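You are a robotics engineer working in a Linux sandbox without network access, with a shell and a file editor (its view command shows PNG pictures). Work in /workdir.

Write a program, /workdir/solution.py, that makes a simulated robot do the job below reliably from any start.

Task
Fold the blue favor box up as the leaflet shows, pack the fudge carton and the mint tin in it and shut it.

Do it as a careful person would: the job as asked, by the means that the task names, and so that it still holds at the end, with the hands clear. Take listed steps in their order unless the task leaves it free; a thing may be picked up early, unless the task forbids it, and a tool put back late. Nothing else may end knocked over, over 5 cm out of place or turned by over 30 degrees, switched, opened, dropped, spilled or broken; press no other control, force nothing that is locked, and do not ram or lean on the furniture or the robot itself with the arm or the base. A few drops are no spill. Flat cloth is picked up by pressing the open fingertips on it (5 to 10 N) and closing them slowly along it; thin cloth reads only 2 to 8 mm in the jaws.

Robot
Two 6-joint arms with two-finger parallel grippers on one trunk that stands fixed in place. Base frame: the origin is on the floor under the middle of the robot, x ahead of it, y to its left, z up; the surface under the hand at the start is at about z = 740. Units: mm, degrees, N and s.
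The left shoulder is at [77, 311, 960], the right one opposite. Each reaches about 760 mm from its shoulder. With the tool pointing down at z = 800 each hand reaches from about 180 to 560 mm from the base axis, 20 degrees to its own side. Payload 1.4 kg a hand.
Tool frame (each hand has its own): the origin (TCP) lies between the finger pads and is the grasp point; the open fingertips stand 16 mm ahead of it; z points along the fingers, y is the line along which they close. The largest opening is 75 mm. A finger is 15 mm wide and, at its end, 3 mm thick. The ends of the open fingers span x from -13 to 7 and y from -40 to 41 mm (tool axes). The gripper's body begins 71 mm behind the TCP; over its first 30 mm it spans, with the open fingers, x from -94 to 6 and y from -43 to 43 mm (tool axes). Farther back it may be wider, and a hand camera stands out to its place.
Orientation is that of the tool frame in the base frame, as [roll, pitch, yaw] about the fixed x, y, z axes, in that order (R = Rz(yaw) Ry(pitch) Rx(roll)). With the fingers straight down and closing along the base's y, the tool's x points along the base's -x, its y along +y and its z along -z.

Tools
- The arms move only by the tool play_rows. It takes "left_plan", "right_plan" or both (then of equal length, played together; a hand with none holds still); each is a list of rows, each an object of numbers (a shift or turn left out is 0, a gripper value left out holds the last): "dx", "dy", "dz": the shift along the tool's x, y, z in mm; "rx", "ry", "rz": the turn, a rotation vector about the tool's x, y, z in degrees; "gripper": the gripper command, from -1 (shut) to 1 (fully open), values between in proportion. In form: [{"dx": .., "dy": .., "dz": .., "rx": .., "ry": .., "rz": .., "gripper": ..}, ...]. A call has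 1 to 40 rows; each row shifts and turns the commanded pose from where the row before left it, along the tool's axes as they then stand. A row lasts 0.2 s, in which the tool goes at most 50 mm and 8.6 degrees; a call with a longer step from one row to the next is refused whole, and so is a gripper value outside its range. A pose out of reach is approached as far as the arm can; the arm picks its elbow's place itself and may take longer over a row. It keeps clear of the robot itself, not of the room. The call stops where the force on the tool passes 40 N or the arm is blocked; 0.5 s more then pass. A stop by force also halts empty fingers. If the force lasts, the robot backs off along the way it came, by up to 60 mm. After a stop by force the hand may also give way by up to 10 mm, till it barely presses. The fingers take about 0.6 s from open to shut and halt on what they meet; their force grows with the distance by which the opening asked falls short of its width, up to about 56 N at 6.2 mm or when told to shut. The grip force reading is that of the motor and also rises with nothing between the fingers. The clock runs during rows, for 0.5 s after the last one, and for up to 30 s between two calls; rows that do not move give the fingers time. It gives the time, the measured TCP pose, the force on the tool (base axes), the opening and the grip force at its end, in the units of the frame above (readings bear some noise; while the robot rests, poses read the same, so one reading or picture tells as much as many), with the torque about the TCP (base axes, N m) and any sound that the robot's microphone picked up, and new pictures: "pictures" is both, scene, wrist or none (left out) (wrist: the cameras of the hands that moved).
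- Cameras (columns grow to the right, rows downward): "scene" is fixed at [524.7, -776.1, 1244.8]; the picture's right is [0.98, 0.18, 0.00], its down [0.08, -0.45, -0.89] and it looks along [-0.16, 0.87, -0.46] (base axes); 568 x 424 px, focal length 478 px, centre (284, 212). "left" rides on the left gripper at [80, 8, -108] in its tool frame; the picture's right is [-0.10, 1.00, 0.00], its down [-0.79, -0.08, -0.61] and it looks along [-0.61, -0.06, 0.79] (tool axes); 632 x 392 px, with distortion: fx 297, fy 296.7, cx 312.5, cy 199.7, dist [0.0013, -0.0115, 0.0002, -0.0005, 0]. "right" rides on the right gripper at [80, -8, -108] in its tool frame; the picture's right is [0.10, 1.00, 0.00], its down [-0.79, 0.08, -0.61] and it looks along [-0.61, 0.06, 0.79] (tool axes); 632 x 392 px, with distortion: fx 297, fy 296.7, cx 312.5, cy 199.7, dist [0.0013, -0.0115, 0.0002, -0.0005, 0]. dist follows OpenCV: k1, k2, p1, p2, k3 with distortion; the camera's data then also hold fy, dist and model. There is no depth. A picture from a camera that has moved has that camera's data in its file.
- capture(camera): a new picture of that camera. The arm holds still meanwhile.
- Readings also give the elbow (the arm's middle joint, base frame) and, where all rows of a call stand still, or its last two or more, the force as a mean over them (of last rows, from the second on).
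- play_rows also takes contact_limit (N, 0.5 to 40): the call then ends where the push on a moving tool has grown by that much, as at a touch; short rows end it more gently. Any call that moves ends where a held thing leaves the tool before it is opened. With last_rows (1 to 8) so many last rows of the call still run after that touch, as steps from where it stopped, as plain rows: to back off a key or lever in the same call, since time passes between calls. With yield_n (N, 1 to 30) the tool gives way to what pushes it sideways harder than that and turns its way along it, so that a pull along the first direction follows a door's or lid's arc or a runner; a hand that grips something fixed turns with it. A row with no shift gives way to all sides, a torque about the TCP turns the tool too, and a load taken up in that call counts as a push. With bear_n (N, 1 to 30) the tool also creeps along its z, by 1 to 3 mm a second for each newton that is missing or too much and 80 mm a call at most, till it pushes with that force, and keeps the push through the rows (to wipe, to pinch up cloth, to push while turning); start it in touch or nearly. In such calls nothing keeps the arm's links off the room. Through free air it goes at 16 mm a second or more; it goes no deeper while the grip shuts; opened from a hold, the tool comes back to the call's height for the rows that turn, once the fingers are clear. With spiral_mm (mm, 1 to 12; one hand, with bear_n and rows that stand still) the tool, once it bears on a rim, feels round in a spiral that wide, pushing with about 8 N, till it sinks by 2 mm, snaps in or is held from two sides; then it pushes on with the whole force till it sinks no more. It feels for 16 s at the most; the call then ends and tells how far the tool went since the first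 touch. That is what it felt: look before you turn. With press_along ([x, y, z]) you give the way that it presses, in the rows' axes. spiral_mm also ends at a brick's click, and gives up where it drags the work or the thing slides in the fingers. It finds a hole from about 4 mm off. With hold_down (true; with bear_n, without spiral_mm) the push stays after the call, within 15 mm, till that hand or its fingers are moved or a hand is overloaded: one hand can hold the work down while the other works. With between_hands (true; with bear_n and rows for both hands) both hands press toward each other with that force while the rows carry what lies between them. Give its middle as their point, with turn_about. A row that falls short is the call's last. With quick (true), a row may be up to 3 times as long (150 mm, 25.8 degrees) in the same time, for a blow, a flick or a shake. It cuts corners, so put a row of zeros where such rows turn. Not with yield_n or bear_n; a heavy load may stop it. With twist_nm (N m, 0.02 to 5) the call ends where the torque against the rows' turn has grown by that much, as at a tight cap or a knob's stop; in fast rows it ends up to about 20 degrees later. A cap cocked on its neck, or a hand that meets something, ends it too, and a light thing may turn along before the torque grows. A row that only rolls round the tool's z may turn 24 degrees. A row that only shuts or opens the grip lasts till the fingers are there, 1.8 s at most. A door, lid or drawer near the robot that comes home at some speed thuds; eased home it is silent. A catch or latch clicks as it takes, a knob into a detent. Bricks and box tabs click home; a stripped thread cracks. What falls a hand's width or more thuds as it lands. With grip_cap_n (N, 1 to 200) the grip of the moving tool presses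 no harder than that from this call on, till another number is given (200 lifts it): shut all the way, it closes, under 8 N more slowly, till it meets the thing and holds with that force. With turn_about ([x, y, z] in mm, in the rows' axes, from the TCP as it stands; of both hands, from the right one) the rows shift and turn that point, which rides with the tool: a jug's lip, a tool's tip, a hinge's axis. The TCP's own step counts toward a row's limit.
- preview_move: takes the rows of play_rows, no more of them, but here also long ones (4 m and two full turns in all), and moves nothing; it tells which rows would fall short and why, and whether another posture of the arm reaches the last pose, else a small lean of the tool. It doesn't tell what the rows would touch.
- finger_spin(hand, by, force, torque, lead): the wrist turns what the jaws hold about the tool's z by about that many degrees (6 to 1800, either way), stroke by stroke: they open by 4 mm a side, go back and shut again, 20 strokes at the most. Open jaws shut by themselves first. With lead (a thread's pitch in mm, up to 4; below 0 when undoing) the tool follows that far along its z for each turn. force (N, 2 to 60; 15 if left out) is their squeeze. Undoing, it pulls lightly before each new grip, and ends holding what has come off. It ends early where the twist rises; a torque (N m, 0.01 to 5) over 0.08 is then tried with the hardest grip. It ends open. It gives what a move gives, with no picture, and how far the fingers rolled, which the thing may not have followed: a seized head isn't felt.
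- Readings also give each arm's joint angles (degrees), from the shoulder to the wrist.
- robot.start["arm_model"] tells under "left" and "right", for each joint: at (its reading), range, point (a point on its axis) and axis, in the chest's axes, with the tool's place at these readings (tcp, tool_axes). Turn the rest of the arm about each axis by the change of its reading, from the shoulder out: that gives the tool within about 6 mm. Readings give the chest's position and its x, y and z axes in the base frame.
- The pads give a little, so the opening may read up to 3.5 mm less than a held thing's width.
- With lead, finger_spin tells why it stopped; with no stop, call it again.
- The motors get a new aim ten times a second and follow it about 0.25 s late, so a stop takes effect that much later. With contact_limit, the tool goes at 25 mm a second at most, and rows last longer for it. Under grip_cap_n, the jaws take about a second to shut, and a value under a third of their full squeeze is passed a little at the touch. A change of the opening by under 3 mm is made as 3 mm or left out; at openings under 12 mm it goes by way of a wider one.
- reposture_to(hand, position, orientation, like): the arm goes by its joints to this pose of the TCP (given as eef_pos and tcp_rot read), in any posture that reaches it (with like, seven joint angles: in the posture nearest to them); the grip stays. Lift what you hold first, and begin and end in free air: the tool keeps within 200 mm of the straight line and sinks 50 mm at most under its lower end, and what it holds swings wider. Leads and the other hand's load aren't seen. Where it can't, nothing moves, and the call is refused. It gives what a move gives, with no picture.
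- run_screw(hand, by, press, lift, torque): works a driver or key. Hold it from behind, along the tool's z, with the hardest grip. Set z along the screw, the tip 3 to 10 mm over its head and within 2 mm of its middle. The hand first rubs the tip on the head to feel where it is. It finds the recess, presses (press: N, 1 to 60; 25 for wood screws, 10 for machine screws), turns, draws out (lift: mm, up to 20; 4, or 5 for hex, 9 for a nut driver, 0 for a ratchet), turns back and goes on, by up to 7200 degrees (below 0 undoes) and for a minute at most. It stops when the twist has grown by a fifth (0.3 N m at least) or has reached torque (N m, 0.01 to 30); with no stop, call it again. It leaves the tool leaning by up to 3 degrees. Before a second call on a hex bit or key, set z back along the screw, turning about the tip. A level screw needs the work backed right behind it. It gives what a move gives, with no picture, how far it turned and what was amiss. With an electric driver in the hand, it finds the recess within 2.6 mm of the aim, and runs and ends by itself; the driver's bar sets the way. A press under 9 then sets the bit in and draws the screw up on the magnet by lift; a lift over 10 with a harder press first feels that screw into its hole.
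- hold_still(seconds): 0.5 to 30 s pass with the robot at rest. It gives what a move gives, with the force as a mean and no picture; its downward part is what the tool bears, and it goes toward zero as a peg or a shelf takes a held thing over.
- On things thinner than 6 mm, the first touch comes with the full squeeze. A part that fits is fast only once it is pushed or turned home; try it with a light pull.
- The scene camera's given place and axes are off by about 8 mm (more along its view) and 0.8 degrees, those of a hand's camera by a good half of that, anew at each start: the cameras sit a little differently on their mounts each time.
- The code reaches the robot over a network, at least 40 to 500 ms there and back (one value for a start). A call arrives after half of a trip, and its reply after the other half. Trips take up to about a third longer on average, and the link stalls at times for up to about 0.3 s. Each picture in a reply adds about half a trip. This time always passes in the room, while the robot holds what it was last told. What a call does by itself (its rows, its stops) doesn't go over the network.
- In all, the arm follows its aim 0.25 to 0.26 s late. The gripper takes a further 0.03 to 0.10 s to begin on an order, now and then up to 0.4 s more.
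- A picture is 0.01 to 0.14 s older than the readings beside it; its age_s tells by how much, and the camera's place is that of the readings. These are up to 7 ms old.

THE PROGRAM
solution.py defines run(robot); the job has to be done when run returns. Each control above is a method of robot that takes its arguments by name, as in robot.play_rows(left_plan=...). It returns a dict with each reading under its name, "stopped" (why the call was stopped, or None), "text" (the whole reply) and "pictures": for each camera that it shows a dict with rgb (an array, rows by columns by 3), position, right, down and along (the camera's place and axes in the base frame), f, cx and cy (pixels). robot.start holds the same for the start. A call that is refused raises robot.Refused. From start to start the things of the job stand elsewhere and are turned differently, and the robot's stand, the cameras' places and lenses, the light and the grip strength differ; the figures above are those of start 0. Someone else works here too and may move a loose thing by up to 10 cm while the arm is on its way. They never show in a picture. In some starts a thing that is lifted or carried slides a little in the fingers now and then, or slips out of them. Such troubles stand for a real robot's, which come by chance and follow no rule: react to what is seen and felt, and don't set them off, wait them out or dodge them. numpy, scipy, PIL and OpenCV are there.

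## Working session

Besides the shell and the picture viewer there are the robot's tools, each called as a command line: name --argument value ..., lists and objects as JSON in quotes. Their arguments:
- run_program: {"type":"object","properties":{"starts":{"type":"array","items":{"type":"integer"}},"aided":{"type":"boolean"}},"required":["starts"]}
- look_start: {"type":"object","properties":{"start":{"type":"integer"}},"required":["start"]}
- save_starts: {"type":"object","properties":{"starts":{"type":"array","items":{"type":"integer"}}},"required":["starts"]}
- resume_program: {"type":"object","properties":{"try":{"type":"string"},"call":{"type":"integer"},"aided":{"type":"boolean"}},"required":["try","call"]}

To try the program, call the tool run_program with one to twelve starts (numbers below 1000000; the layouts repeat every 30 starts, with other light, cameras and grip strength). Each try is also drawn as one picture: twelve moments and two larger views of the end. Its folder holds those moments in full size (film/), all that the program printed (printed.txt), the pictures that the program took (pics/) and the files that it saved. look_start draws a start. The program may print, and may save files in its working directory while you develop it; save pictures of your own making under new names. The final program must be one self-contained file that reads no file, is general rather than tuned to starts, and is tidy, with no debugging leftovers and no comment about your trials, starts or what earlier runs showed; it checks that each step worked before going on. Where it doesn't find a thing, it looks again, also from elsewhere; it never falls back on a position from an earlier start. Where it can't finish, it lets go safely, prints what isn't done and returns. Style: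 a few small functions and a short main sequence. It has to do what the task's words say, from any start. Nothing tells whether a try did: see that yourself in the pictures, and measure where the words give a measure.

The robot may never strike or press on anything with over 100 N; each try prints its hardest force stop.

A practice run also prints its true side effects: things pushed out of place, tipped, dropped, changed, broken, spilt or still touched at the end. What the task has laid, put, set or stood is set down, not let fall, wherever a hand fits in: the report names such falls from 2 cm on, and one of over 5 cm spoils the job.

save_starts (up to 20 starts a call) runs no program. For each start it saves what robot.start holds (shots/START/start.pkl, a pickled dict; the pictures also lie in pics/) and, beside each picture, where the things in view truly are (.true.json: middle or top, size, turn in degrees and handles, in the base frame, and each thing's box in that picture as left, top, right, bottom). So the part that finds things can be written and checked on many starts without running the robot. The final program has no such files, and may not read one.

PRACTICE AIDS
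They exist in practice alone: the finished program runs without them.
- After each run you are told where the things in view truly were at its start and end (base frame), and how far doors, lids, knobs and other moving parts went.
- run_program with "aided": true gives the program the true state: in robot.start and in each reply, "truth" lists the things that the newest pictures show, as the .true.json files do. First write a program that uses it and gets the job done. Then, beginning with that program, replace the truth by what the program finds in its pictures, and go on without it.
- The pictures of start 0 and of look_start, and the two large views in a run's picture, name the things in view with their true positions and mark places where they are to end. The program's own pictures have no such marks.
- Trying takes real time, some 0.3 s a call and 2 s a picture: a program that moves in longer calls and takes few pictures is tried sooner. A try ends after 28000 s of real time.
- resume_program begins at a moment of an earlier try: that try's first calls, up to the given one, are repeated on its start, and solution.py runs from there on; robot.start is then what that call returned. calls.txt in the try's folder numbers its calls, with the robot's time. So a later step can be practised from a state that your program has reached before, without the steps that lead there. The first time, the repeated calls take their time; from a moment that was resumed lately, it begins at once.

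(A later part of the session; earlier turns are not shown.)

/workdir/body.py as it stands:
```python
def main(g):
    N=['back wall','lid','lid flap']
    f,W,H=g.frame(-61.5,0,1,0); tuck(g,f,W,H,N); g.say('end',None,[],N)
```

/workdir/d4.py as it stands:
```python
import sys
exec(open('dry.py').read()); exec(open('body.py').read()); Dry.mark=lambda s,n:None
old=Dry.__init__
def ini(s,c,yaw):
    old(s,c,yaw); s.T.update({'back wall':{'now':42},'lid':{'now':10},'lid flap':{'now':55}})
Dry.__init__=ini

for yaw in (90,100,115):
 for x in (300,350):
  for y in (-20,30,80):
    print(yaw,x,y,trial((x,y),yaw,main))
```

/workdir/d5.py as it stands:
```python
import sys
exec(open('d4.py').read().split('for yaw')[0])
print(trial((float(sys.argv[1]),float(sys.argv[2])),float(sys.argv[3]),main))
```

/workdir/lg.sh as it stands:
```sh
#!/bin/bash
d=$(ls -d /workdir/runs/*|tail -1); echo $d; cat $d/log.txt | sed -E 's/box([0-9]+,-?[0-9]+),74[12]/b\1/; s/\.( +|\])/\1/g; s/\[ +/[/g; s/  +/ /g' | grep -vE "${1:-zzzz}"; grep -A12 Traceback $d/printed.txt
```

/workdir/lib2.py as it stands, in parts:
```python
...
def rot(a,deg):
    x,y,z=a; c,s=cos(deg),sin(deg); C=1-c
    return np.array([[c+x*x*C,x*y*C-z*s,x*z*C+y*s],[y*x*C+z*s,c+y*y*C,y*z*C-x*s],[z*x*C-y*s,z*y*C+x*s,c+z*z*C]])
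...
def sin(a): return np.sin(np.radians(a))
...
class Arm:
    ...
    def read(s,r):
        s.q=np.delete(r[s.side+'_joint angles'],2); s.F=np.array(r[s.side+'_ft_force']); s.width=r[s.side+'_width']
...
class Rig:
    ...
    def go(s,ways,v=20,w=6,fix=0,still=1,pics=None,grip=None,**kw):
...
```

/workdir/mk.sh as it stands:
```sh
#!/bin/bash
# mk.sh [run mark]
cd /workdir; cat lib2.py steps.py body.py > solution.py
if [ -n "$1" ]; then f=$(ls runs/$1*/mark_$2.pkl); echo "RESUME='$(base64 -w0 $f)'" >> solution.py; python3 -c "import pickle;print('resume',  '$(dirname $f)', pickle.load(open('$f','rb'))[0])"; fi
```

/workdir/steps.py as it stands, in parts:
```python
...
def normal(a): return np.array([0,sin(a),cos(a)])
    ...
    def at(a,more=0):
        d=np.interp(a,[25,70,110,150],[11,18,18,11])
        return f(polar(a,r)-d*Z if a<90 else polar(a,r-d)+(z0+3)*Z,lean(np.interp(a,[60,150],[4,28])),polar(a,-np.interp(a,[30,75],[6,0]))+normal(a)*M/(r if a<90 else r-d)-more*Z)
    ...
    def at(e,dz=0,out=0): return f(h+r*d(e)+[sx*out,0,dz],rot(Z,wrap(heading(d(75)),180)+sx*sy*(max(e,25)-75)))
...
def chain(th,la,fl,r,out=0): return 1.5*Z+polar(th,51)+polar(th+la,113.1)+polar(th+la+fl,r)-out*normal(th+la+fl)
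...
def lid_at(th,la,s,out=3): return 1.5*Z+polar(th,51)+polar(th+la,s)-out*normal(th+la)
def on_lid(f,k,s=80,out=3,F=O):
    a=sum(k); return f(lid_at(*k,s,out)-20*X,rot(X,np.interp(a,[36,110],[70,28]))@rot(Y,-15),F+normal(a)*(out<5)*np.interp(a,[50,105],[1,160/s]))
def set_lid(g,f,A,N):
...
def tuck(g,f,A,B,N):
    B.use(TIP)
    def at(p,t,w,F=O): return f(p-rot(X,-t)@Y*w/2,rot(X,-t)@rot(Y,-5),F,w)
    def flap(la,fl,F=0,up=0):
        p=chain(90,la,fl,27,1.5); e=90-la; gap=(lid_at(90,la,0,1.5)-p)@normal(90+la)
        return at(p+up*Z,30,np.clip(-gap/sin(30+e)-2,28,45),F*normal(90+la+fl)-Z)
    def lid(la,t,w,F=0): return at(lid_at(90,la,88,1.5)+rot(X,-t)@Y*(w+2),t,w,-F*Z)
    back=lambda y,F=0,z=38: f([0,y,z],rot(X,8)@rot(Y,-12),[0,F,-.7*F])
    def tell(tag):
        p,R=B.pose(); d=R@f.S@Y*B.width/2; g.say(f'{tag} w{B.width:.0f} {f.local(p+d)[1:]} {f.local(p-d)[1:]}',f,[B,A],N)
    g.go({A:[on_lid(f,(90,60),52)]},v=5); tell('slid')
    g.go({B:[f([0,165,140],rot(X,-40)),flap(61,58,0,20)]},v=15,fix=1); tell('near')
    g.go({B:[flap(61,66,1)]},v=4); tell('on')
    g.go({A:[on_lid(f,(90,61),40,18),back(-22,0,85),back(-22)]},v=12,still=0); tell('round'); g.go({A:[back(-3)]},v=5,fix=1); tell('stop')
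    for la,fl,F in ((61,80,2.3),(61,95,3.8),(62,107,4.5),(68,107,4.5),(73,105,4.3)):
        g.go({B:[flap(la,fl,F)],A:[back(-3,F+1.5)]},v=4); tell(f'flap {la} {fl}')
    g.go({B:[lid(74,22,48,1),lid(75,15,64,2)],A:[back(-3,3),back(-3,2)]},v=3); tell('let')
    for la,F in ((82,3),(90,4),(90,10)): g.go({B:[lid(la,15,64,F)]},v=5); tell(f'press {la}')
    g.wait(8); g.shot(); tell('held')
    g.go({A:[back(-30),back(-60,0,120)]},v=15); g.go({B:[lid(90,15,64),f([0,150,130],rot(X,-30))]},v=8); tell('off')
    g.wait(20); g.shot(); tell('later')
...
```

```bash
cd /workdir && ./lg.sh
```

```text
/workdir/runs/062_start0
slid w0 [168 116] [168 116] l[3 168 116] g[166 115] E[-4 -1] r[-14 50 94] g[44 81] E[2 -6] b342,30,-261,0 bw=90 l=55 lf=54
near w28 [123 116] [99 130] l[1 111 123] g[111 123] E[0 -1] r[-14 49 94] g[44 81] E[3 -7] b342,30,-261,0 bw=90 l=54 lf=55
on w28 [122 93] [98 107] l[2 110 100] g[109 99] E[-1 -2] r[-14 49 94] g[44 81] E[3 -7] b343,25,-261,0 bw=88 l=62 lf=60
round w28 [122 93] [98 107] l[2 110 100] g[109 99] E[-1 -2] r[2 -25 41] g[-22 38] E[1 -4] b343,25,-261,0 bw=88 l=62 lf=60
stop w28 [122 92] [98 106] l[2 110 99] g[109 99] E[-1 -2] r[0 -6 39] g[-3 38] E[1 -1] b343,25,-261,0 bw=88 l=62 lf=60
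flap 61 80 w30 [125 87] [98 102] l[2 111 95] g[104 95] E[-5 -4] r[0 -5 39] g[-3 38] E[4 -3] b344,25,-261,0 bw=88 l=64 lf=68
flap 61 95 w30 [127 78] [100 92] l[2 113 85] g[98 91] E[-8 -5] r[-0 -5 39] g[-3 38] E[6 -4] b344,25,-261,0 bw=88 l=70 lf=80
flap 62 107 w30 [126 76] [99 89] l[2 113 82] g[93 87] E[-11 -7] r[0 -6 39] g[-3 38] E[7 -5] b344,25,-261,0 bw=87 l=72 lf=82
flap 68 107 w32 [127 73] [98 88] l[2 113 80] g[94 76] E[-14 -10] r[-0 -7 38] g[-3 38] E[7 -6] b344,25,-261,0 bw=85 l=74 lf=82
flap 73 105 w35 [128 71] [97 87] l[2 113 79] g[95 68] E[-17 -15] r[0 -8 38] g[-3 38] E[7 -5] b344,24,-262,0 bw=85 l=74 lf=82
let w64 [159 72] [97 87] l[2 128 80] g[117 68] E[-6 -14] r[1 -11 38] g[-3 38] E[4 -4] b345,23,-262,0 bw=85 l=74 lf=81
press 82 w64 [171 47] [109 59] l[1 140 53] g[120 57] E[-5 -9] r[-0 -7 37] g[-3 38] E[3 -3] b345,23,-262,0 bw=89 l=68 lf=95
press 90 w64 [171 41] [108 54] l[1 140 47] g[121 45] E[-6 -13] r[-0 -5 38] g[-3 38] E[3 -2] b345,23,-262,0 bw=90 l=68 lf=99
press 90 w64 [171 40] [108 53] l[0 140 47] g[121 45] E[-6 -18] r[0 -5 38] g[-3 38] E[3 -3] b345,23,-262,0 bw=90 l=68 lf=99
held w64 [171 40] [108 53] l[1 139 47] g[121 45] E[-5 -18] r[-0 -5 37] g[-3 38] E[3 -2] b345,23,-262,0 bw=90 l=68 lf=99
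off w64 [178 117] [123 150] l[3 150 134] g[150 130] E[-1 -2] r[10 -61 129] g[-60 120] E[2 -7] b350,8,-262,0 bw=50 l=41 lf=58
later w64 [177 120] [122 153] l[5 150 137] g[150 130] E[-2 -3] r[12 -61 132] g[-60 120] E[3 -8] b350,8,-262,0 bw=50 l=41 lf=58
end b350,8,-262,0 bw=50 l=41 lf=58
```

```bash
cd /workdir && python3 - <<'E'
s=open('steps.py').read()
s=s.replace("""        p=chain(90,la,fl,27,1.5); e=90-la; gap=(lid_at(90,la,0,1.5)-p)@normal(90+la)
        return at(p+up*Z,30,np.clip(-gap/sin(30+e)-2,28,45),F*normal(90+la+fl)-Z)""",
"""        p=chain(90,la,fl,27,1.5); e=90-la; gap=(p-lid_at(90,la,0,1.5))@normal(90+la)
        return at(p+up*Z,np.degrees(np.arcsin(gap/48))-e,46,F*normal(90+la+fl)-Z)""")
s=s.replace("g.go({A:[on_lid(f,(90,60),52)]},v=5)","g.go({A:[on_lid(f,(90,60),52)]},v=5,fix=2)")
s=s.replace("np.interp(a,[36,110],[70,28])","np.interp(a,[36,110],[70,45])")
s=s.replace("back=lambda y,F=0,z=38: f([0,y,z],rot(X,8)@rot(Y,-12),[0,F,-.7*F])","back=lambda y,F=0,z=44: f([0,y,z],rot(X,38)@rot(Y,-12),[0,F,-.3*F])")
s=s.replace("f([0,165,140],rot(X,-40)),flap(61,58,0,20)","f([0,165,150],rot(X,-30)),flap(61,60,0,22)")
s=s.replace("def lid(la,t,w,F=0): return at(lid_at(90,la,88,1.5)","def lid(la,t,w,F=0): return at(lid_at(90,la,70,1.5)")
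s=s.replace("[lid(74,22,48,1),lid(75,15,64,2)]","[lid(74,17,58,1),lid(75,14,75,2)]").replace("lid(la,15,64,F)","lid(la,14,75,F)").replace("lid(90,15,64)","lid(90,14,75)")
s=s.replace("back(-3,F+1.5)","back(-3,F+1)")
open('steps.py','w').write(s)
E
python3 d5.py 341 32 99; ./mk.sh 059 low
```

```text
((33, 'right', 4, ''), (40, 'flap 61 95 w75 [126.  81.] [51. 91.]'))
resume runs/059_start0 321
```

resume_program --try "runs/059_start0" --call 321 --aided true

```text
start 0: the program ran to its end; ended at 773 s after 24 calls; force stops 0; side effects: none; picture: runs/063_start0/film.png
truly, at the start (base frame, mm): blue favor box middle [403.0, -22.0, 741.0], turned 106.0 degrees; fudge carton middle [449.0, 230.0, 749.0], turned -125.0 degrees; blue favor box inside top [401.0, -22.0, 743.0], turned 106.0 degrees; mint tin middle [407.0, -253.0, 749.0], turned -165.0 degrees; blue favor box left lid wing middle [264.0, -165.0, 741.0], turned to 0.0 degrees (shut 90.0, open 0.0); blue favor box left back ear middle [349.0, -153.0, 741.0], turned to 0.0 degrees (shut 90.0, open 0.0); blue favor box lid middle [240.0, -67.0, 741.0], turned to -0.0 degrees (shut 90.0, open 0.0); blue favor box back wall middle [319.0, -45.0, 741.0], turned to -0.0 degrees (shut 90.0, open 0.0); blue favor box left side middle [433.0, -130.0, 741.0], turned to -0.0 degrees (shut 90.0, open 0.0); blue favor box lid flap middle [165.0, -88.0, 741.0], turned to -0.0 degrees (shut 90.0, open 0.0); blue favor box right lid wing middle [210.0, 29.0, 741.0], turned to 0.0 degrees (shut 90.0, open 0.0); blue favor box left front ear middle [517.0, -106.0, 741.0], turned to -0.0 degrees (shut 90.0, open 0.0); blue favor box right back ear middle [289.0, 63.0, 741.0], turned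 to 0.0 degrees (shut 90.0, open 0.0); blue favor box front wall middle [487.0, 1.0, 741.0], turned to -0.0 degrees (shut 90.0, open 0.0); blue favor box right side middle [373.0, 86.0, 741.0], turned to -0.0 degrees (shut 90.0, open 0.0); blue favor box wall top middle [515.0, 9.0, 741.0], turned to -0.0 degrees (shut 90.0, open 0.0)
truly, at the end (base frame, mm): blue favor box middle [341.0, 38.0, 741.0], turned -172.0 degrees; fudge carton middle [424.0, 273.0, 749.0], turned 177.0 degrees; blue favor box wall top middle [333.0, 96.0, 793.0], turned to 88.6 degrees (shut 90.0, open 0.0); blue favor box front wall middle [333.0, 99.0, 767.0], turned to 89.4 degrees (shut 90.0, open 0.0); blue favor box inner wall middle [334.0, 92.0, 768.0], turned to 90.6 degrees (shut 90.0, open 0.0); blue favor box lid flap middle [335.0, 88.0, 765.0], turned to 84.3 degrees (shut 90.0, open 0.0); blue favor box back wall middle [349.0, -24.0, 767.0], turned to 87.9 degrees (shut 90.0, open 0.0); blue favor box lid middle [342.0, 31.0, 789.0], turned to 95.4 degrees (shut 90.0, open 0.0); blue favor box left back ear middle [406.0, -13.0, 767.0], turned to 89.5 degrees (shut 90.0, open 0.0); blue favor box right back ear middle [291.0, -28.0, 767.0], turned to 89.5 degrees (shut 90.0, open 0.0); blue favor box left lid wing middle [421.0, 43.0, 770.0], turned to 95.5 degrees (shut 90.0, open 0.0); blue favor box right side middle [255.0, 27.0, 767.0], turned to 90.0 degrees (shut 90.0, open 0.0); blue favor box left side middle [427.0, 49.0, 767.0], turned to 89.8 degrees (shut 90.0, open 0.0)
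truly, parts that move: blue favor box left lid wing turns from 90 (shut) to 0 (open) degrees: 0 at the start, 0 to 96.2 on the way, 95.5 at the end; blue favor box left back ear turns from 90 (shut) to 0 (open) degrees: 0 at the start, 0 to 90.2 on the way, 89.5 at the end; blue favor box lid turns from 90 (shut) to 0 (open) degrees: -0 at the start, -0 to 95.4 on the way, 95.4 at the end; blue favor box back wall turns from 90 (shut) to 0 (open) degrees: -0 at the start, -0 to 90.5 on the way, 87.9 at the end; blue favor box left side turns from 90 (shut) to 0 (open) degrees: -0 at the start, -0 to 89.8 on the way, 89.8 at the end; blue favor box lid flap turns from 90 (shut) to 0 (open) degrees: -0 at the start, -0 to 108.3 on the way, 84.3 at the end; blue favor box right lid wing turns from 90 (shut) to 0 (open) degrees: 0 at the start, 0 to 94.5 on the way, 94.2 at the end; blue favor box left front ear turns from 90 (shut) to 0 (open) degrees: -0 at the start, -0 to -0 on the way, -0 at the end
```

```bash
cd /workdir && ./lg.sh
```

```text
/workdir/runs/063_start0
slid w0 [168 116] [168 116] l[3 168 116] g[166 115] E[-4 -1] r[-19 44 80] g[44 81] E[1 -3] b341,30,-261,0 bw=90 l=60 lf=54
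near w46 [125 118] [79 118] l[3 102 118] g[100 117] E[-1 -3] r[-19 45 81] g[44 81] E[1 -3] b340,30,-261,0 bw=90 l=60 lf=54
on w46 [120 93] [74 96] l[3 97 95] g[98 94] E[-1 -2] r[-20 45 79] g[44 81] E[1 -2] b340,30,-261,0 bw=90 l=63 lf=59
round w46 [119 93] [73 96] l[4 96 94] g[98 94] E[-1 -2] r[-1 -24 44] g[-22 44] E[2 -2] b340,30,-261,0 bw=90 l=63 lf=60
stop w46 [119 92] [73 94] l[4 96 93] g[98 94] E[-0 -1] r[2 -4 44] g[-3 44] E[-0 0] b340,29,-261,0 bw=90 l=64 lf=61
flap 61 80 w46 [117 87] [71 93] l[4 94 90] g[94 90] E[-2 -2] r[2 -2 43] g[-3 44] E[2 0] b341,29,-261,0 bw=90 l=65 lf=69
flap 61 95 w46 [109 83] [63 90] l[2 86 86] g[88 86] E[-3 -2] r[2 -2 43] g[-3 44] E[3 0] b341,29,-261,0 bw=90 l=65 lf=88
flap 62 107 w46 [100 84] [55 91] l[6 77 87] g[84 82] E[-5 -5] r[3 -1 43] g[-3 44] E[4 0] b343,31,-263,0 bw=87 l=66 lf=106
flap 68 107 w46 [102 73] [57 85] l[7 79 79] g[86 73] E[-4 -2] r[3 -1 43] g[-3 44] E[4 0] b343,32,-263,0 bw=87 l=72 lf=108
flap 73 105 w46 [104 64] [61 80] l[8 82 72] g[89 66] E[-4 -2] r[2 -2 43] g[-3 44] E[4 0] b343,32,-263,0 bw=87 l=77 lf=106
let w75 [137 57] [65 77] l[3 101 67] g[106 63] E[-0 -5] r[5 -2 44] g[-3 44] E[1 -0] b341,38,-263,0 bw=86 l=75 lf=94
press 82 w75 [141 45] [69 64] l[3 105 54] g[107 54] E[-0 -4] r[6 -2 44] g[-3 44] E[1 -0] b341,38,-263,0 bw=87 l=85 lf=92
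press 90 w75 [143 34] [70 53] l[3 107 43] g[108 44] E[1 -3] r[6 -2 44] g[-3 44] E[1 -0] b341,38,-263,0 bw=88 l=94 lf=86
press 90 w75 [144 31] [71 49] l[3 108 40] g[108 44] E[1 -8] r[6 -2 44] g[-3 44] E[1 -0] b341,38,-263,0 bw=89 l=95 lf=85
held w75 [144 31] [72 50] l[3 108 40] g[108 44] E[1 -8] r[7 -2 44] g[-3 44] E[1 -0] b341,38,-262,0 bw=88 l=95 lf=85
off w75 [183 113] [118 151] l[2 151 132] g[150 130] E[-1 -1] r[4 -61 121] g[-60 120] E[2 -3] b341,38,-262,0 bw=88 l=95 lf=84
later w75 [183 116] [118 154] l[4 150 135] g[150 130] E[-2 -3] r[6 -61 124] g[-60 120] E[3 -4] b341,38,-262,0 bw=88 l=95 lf=84
end b341,38,-262,0 bw=88 l=95 lf=84
```

```bash
cd /workdir && ls && wc -l lib2.py steps.py body.py fit0.py cal1.py mk.sh
```

```text
body.py
cal0.py
cal1.py
d1.py
d2.py
d3.py
d4.py
d5.py
dry.py
fit0.py
kc.py
kin.py
lg.sh
lib0.py
lib1.py
lib2.py
mk.sh
mont.py
pics
runs
shots
solution.py
start0
steps.py
t.py
t2.py
v
  165 lib2.py
  145 steps.py
    3 body.py
   46 fit0.py
   28 cal1.py
    4 mk.sh
  391 total
```

```bash
cd /workdir && cat lib2.py && cat mk.sh
```

```text
import numpy as np, cv2, pickle, re
from scipy.spatial.transform import Rotation as Rot
np.set_printoptions(precision=0, suppress=True, linewidth=200)
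X,Y,Z=np.eye(3); O=np.zeros(3)
def log(*a): open('log.txt','a').write(' '.join(map(str,a))+'\n')
def rpy(a): return Rot.from_euler('xyz', a, degrees=True).as_matrix()
def rot(a,deg):
    x,y,z=a; c,s=cos(deg),sin(deg); C=1-c
    return np.array([[c+x*x*C,x*y*C-z*s,x*z*C+y*s],[y*x*C+z*s,c+y*y*C,y*z*C-x*s],[z*x*C-y*s,z*y*C+x*s,c+z*z*C]])
def cos(a): return np.cos(np.radians(a))
def sin(a): return np.sin(np.radians(a))
def wrap(a,m=360): return (a+m/2)%m-m/2
def heading(d): return np.degrees(np.arctan2(d[1],d[0]))
def rotvec(R): return Rot.from_matrix(R).as_rotvec(degrees=True)
DOWN=np.diag([-1.,1,-1]); TIP=np.array([0,0,16.]); TABLE=740.
STIFF=np.radians([80,80,80,10,10,10]); BAND=np.array([.35,1.5,1.05,1.5,1.2,.8]); BIAS=np.array([0,0,.1,-.5,0,0])
class Failed(Exception): pass
class Lost(Failed): pass
class Arm:
    w=75
    def __init__(s,st,side):
        s.side=side; s.sign=1 if side=='left' else -1
        m=st['arm_model'][side]; k=[0,1,3,4,5,6]
        s.at=np.array(m['at'])[k]; s.rng=np.array(m['range'])[k]
        s.pt=np.array(m['point'])[k]+st['chest position']; s.ax=np.array(m['axis'])[k]
        s.ax/=np.linalg.norm(s.ax,axis=1)[:,None]
        s.tcp=np.array(m['tcp'])+st['chest position']; s.R0=Rot.from_matrix(np.array(m['tool_axes']).T).as_matrix()
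        s.off=np.zeros(6); s.point=TIP; s.dir=np.zeros(6); s.sync(st)
    def read(s,r):
        s.q=np.delete(r[s.side+'_joint angles'],2); s.F=np.array(r[s.side+'_ft_force']); s.width=r[s.side+'_width']
    def sync(s,r):
        s.read(r); s.cmd=(np.array(r[s.side+'_eef_pos']),rpy(r[s.side+'_tcp_rot']))
        s.qd=s.q.copy(); s.qc=s.q.copy(); s.anchor=s.q.copy(); s.push=O; s.goal=s.pose()
    def fk(s,q,full=False):
        R=np.eye(3); t=np.zeros(3); P=[];A=[]
        for i in range(6):
            P.append(R@s.pt[i]+t); A.append(R@s.ax[i]); Q=rot(s.ax[i],q[i]-s.at[i])
            t=t+R@(s.pt[i]-Q@s.pt[i]); R=R@Q
        return (R@s.tcp+t,R@s.R0,np.array(P),np.array(A)) if full else (R@s.tcp+t,R@s.R0)
    def pose(s,q=None):
        p,R=s.fk((s.q if q is None else q)+s.off); return p+R@s.point,R
    def ik(s,p,R,q0=None):
        q=np.array(s.qd if q0 is None else q0,float)+s.off; p=p-R@s.point
        for _ in range(40):
            pp,RR,P,A=s.fk(q,True); e=np.r_[(p-pp)/200,np.radians(rotvec(R@RR.T))]
            if np.linalg.norm(e)<2e-4: break
            J=np.vstack([np.cross(A,pp-P).T/200,A.T]); d=J.T@np.linalg.solve(J@J.T+1e-3*np.eye(6),e)
            q=np.clip(q+np.degrees(d)*min(1,0.5/max(1e-9,np.abs(d).max())),s.rng[:,0]+s.off+[5,5,12,4,4,3],s.rng[:,1]+s.off-4)
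        return q-s.off,np.linalg.norm(e)*200
    def margin(s,p,R):
        a=heading(p-s.pt[0]); q,e=s.ik(p,R,[-s.sign*a,45,80,60,90,np.clip(s.sign*wrap(heading(R@[-1,0,0])-a),-110,110)])
        return min((q-s.rng[:,0]).min(),(s.rng[:,1]-q).min(),q[2]-20)-e
    def load(s):
        pp,RR,P,A=s.fk(s.q,True); J=np.cross(A,pp+RR@s.point-P)/1000; w=1/(STIFF*BAND)
        return np.linalg.lstsq(J*w[:,None],w*STIFF*(s.qc-s.lead()-s.q),rcond=None)[0]
    def use(s,pt):
        pt=np.array(pt,float); s.goal=(s.goal[0]+s.goal[1]@(pt-s.point),s.goal[1]); s.point=pt
    def steps(s,p,R,F,v,w):
        return int(max(1,np.ceil(np.linalg.norm(p-s.goal[0])/v),np.ceil(np.linalg.norm(rotvec(s.goal[1].T@R))/w),np.ceil(np.linalg.norm(F-s.push)/3)))
    def step(s,p,R,F,k):
        p0,R0=s.goal; s.goal=(p0+(p-p0)*k,R0@Rot.from_rotvec(rotvec(R0.T@R)*k,degrees=True).as_matrix()); s.push=s.push+(F-s.push)*k
        s.qd,e=s.ik(*s.goal)
        if e>8: raise Failed(f'IK {s.side} {s.goal[0]} {e:.0f} {s.qd}')
        d=s.qd-s.anchor; mv=np.abs(d)>.12
        s.dir[mv]=np.sign(d[mv]); s.anchor[mv]=s.qd[mv]
        pp,RR,P,A=s.fk(s.qd,True)
        s.qc=s.qd+s.lead()+np.cross(A,pp+RR@s.point-P)@s.push/1000/STIFF; return s.qc
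    def rows(s,qc):
        p,R=s.fk(np.clip(qc,s.rng[:,0]+1,s.rng[:,1]-1)); p0,R0=s.cmd; rv=rotvec(R0.T@R)
        n=int(max(1,np.ceil(np.linalg.norm(p-p0)/49),np.ceil(np.linalg.norm(rv)/8.5))); out=[]
        for i in range(n):
            l=(R0@Rot.from_rotvec(rv*i/n,degrees=True).as_matrix()).T@(p-p0)/n
            out.append(dict(zip(('dx','dy','dz','rx','ry','rz'),map(float,np.r_[l,rv/n]))))
        s.cmd=(p,R); return out
    def lead(s):
        if not hasattr(s,'lag'): s.lag=np.zeros((2,6))
        band=BAND.copy(); band[1]=.35+.0037*np.hypot(*(s.goal[0]-s.pt[0])[:2]); band[2]=.9
        return BIAS+band*s.dir+np.where(s.dir>0,s.lag[1],s.lag[0])
    def nudge(s,tol=.15):
        e=s.qd-s.q; old=s.lead(); k=(s.dir>0).astype(int),np.arange(6)
        s.lag[k]=np.clip(s.lag[k]+e,-BAND,BAND); big=np.abs(e)>tol*np.array([1,1,1,2,2,4])
        s.dir[big]=np.sign(e[big]); s.anchor=s.qd.copy(); s.qc=s.qc+np.where(big,s.lead()-old,0); return s.qc
class Frame:
    """x along the hinge (away from the robot), y inward, z up; mirrored for the left hand."""
    def __init__(s,origin,inward):
        a=np.cross(inward,Z); s.m=1 if a[0]>0 else -1
        s.o=np.array(origin,float); s.M=np.c_[a*s.m,inward,Z]; s.S=np.diag([1.,s.m,1])
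    def __call__(s,p,R=np.eye(3),F=O,w=None): return s.o+s.M@p,s.M@R@DOWN@s.S,s.M@F,w
    def local(s,p): return s.M.T@(p-s.o)
class Rig:
    def __init__(s,robot):
        s.robot=robot; s.L=Arm(robot.start,'left'); s.R=Arm(robot.start,'right'); s.last=robot.start; s.log=[]; s.calls=0; s.T={}; s.note()
    def note(s):
        s.L.read(s.last); s.R.read(s.last)
        s.T.update({t['name'].replace('blue favor box','').strip() or 'box':t for t in s.last.get('truth',[])})
        s.log.append(dict(r=s.last,qc=(s.L.qc,s.R.qc),qd=(s.L.qd,s.R.qd)))
    def play(s,ticks,still=0,pics=None,**kw):
        """ticks: list of {arm:(joint command, opening or None)}"""
        ticks=ticks+[{}]*still; arms={a for t in ticks for a in t}; done=0
        while done<len(ticks):
            P={a:[] for a in arms}; index=[]
            while done<len(ticks) and len(index)<32:
                for a,(q,w) in ticks[done].items():
                    P[a]+=a.rows(q)
                    if w is not None: P[a][-1]['gripper']=float(w/37.5-1)
                n=max(len(index)+1,*map(len,P.values())); index+=[done]*(n-len(index)); done+=1
                for r in P.values(): r+=[{'dx':0.} for _ in range(n-len(r))]
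            s.last=s.robot.play_rows(**{a.side+'_plan':r for a,r in P.items()},**({'pictures':pics} if pics and done==len(ticks) else {}),**kw); s.calls+=1
            s.note(); why=s.last['stopped']
            for k in s.last['text'].splitlines():
                if 'heard' in k: log('SOUND',k); s.clicks=getattr(s,'clicks',0)+k.count('click')
            for k in s.last['text'].splitlines():
                if 'out of reach' in k: raise Failed(k)
            if why and 'left the tool' in why:
                log('lost'); row=re.search(r'row (\d+)',why); done=index[min(int(row[1]),len(index))-1] if row else done-1; arms={s.L,s.R}
                for a in arms: a.cmd=(np.array(s.last[a.side+'_eef_pos']),rpy(s.last[a.side+'_tcp_rot']))
                ticks[done]={a:next((t[a] for t in ticks[done::-1] if a in t),(a.qc,None)) for a in arms}
            elif why:
                for a in (s.L,s.R): a.sync(s.last)
                raise Failed('STOP '+why)
    def go(s,ways,v=20,w=6,fix=0,still=1,pics=None,grip=None,**kw):
        ticks=[]
        for i in range(max(map(len,ways.values()))):
            now={a:(np.array(y[i][0],float),y[i][1],np.array(y[i][2] if len(y[i])>2 else O)) for a,y in ways.items() if i<len(y)}
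            n=max(a.steps(*x,v,w) for a,x in now.items())
            for j in range(n):
                ticks.append({})
                for a,x in now.items():
                    to=ways[a][i][3] if len(ways[a][i])>3 else None
                    if to is not None: a.w+=(to-a.w)/(n-j)
                    elif a in (grip or {}): to=a.w=grip[a]
                    ticks[-1][a]=a.step(*x,1/(n-j)),None if to is None else a.w
        s.play(ticks,still,None if fix else pics,**kw)
        for i in range(fix): s.play([{a:(a.nudge(),None) for a in ways}],1,pics if i==fix-1 else None)
    def jaws(s,arm,w,still=2,**kw): arm.w=w; s.play([{arm:(arm.qc,w)}],still,**kw)
    def wait(s,t): s.last=s.robot.hold_still(seconds=t); s.calls+=1; s.note()
    def shot(s,cam='scene'): s.last=dict(s.last,**s.robot.capture(camera=cam)); s.calls+=1; s.note()
    def box(s):
        b=s.T['box']; return np.r_[b['centre'][:2],TABLE],rot(Z,b['yaw']-90)
    def frame(s,u,v,du,dv):
        c,B=s.box(); f=Frame(c+B@[u,v,0],B@[du,dv,0]); return (f,s.R,s.L) if f.m>0 else (f,s.L,s.R)
    def say(s,tag,f=None,arms=(),names=()):
        T=s.T; o=tag
        for a in arms: o+=f" {a.side[0]}{f.local(a.pose()[0])} g{f.local(a.goal[0])[1:]} E{(a.load()@f.M)[1:]}"
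        o+=" box%d,%d,%d,%d,%d"%(*T['box']['centre'],T['box']['yaw']-90,T['box']['tilt'])
        log(o,*[f"{''.join(w[0] for w in n.split())}={T[n]['now']:.0f}" for n in names if n in T])
    def mark(s,name):
        pickle.dump((s.calls,s.L,s.R,s.T),open(name+'.pkl','wb')) if 0 else None
        st={a.side:{k:v for k,v in a.__dict__.items()} for a in (s.L,s.R)}
        pickle.dump((s.calls,st,s.T),open('mark_'+name+'.pkl','wb')); log('MARK',name,s.calls,'t',s.last['time'])
    def dump(s): pickle.dump((s.robot.start,s.log),open('log.pkl','wb'))
RESUME=None
def begin(robot):
    if RESUME:
        import base64
        calls,st,T=pickle.loads(base64.b64decode(RESUME)); g=Rig.__new__(Rig); g.robot=robot; g.last=robot.start; g.log=[]; g.calls=calls; g.T=T
        g.L,g.R=Arm.__new__(Arm),Arm.__new__(Arm); g.L.__dict__=st['left']; g.R.__dict__=st['right']; g.note(); return g
    g=Rig(robot); g.L.off=np.array([-0.47,0.84,-1.23,1.53,0.6,0.51]); g.R.off=np.array([-0.61,1.61,-2.46,2.77,0.1,-4.29])
    for a in (g.L,g.R): a.goal=a.pose()
    return g
def run(robot):
    g=begin(robot)
    try: main(g)
    except Failed as e: log('FAILED',e)
    finally: g.dump()
#!/bin/bash
# mk.sh [run mark]
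cd /workdir; cat lib2.py steps.py body.py > solution.py
if [ -n "$1" ]; then f=$(ls runs/$1*/mark_$2.pkl); echo "RESUME='$(base64 -w0 $f)'" >> solution.py; python3 -c "import pickle;print('resume',  '$(dirname $f)', pickle.load(open('$f','rb'))[0])"; fi
```

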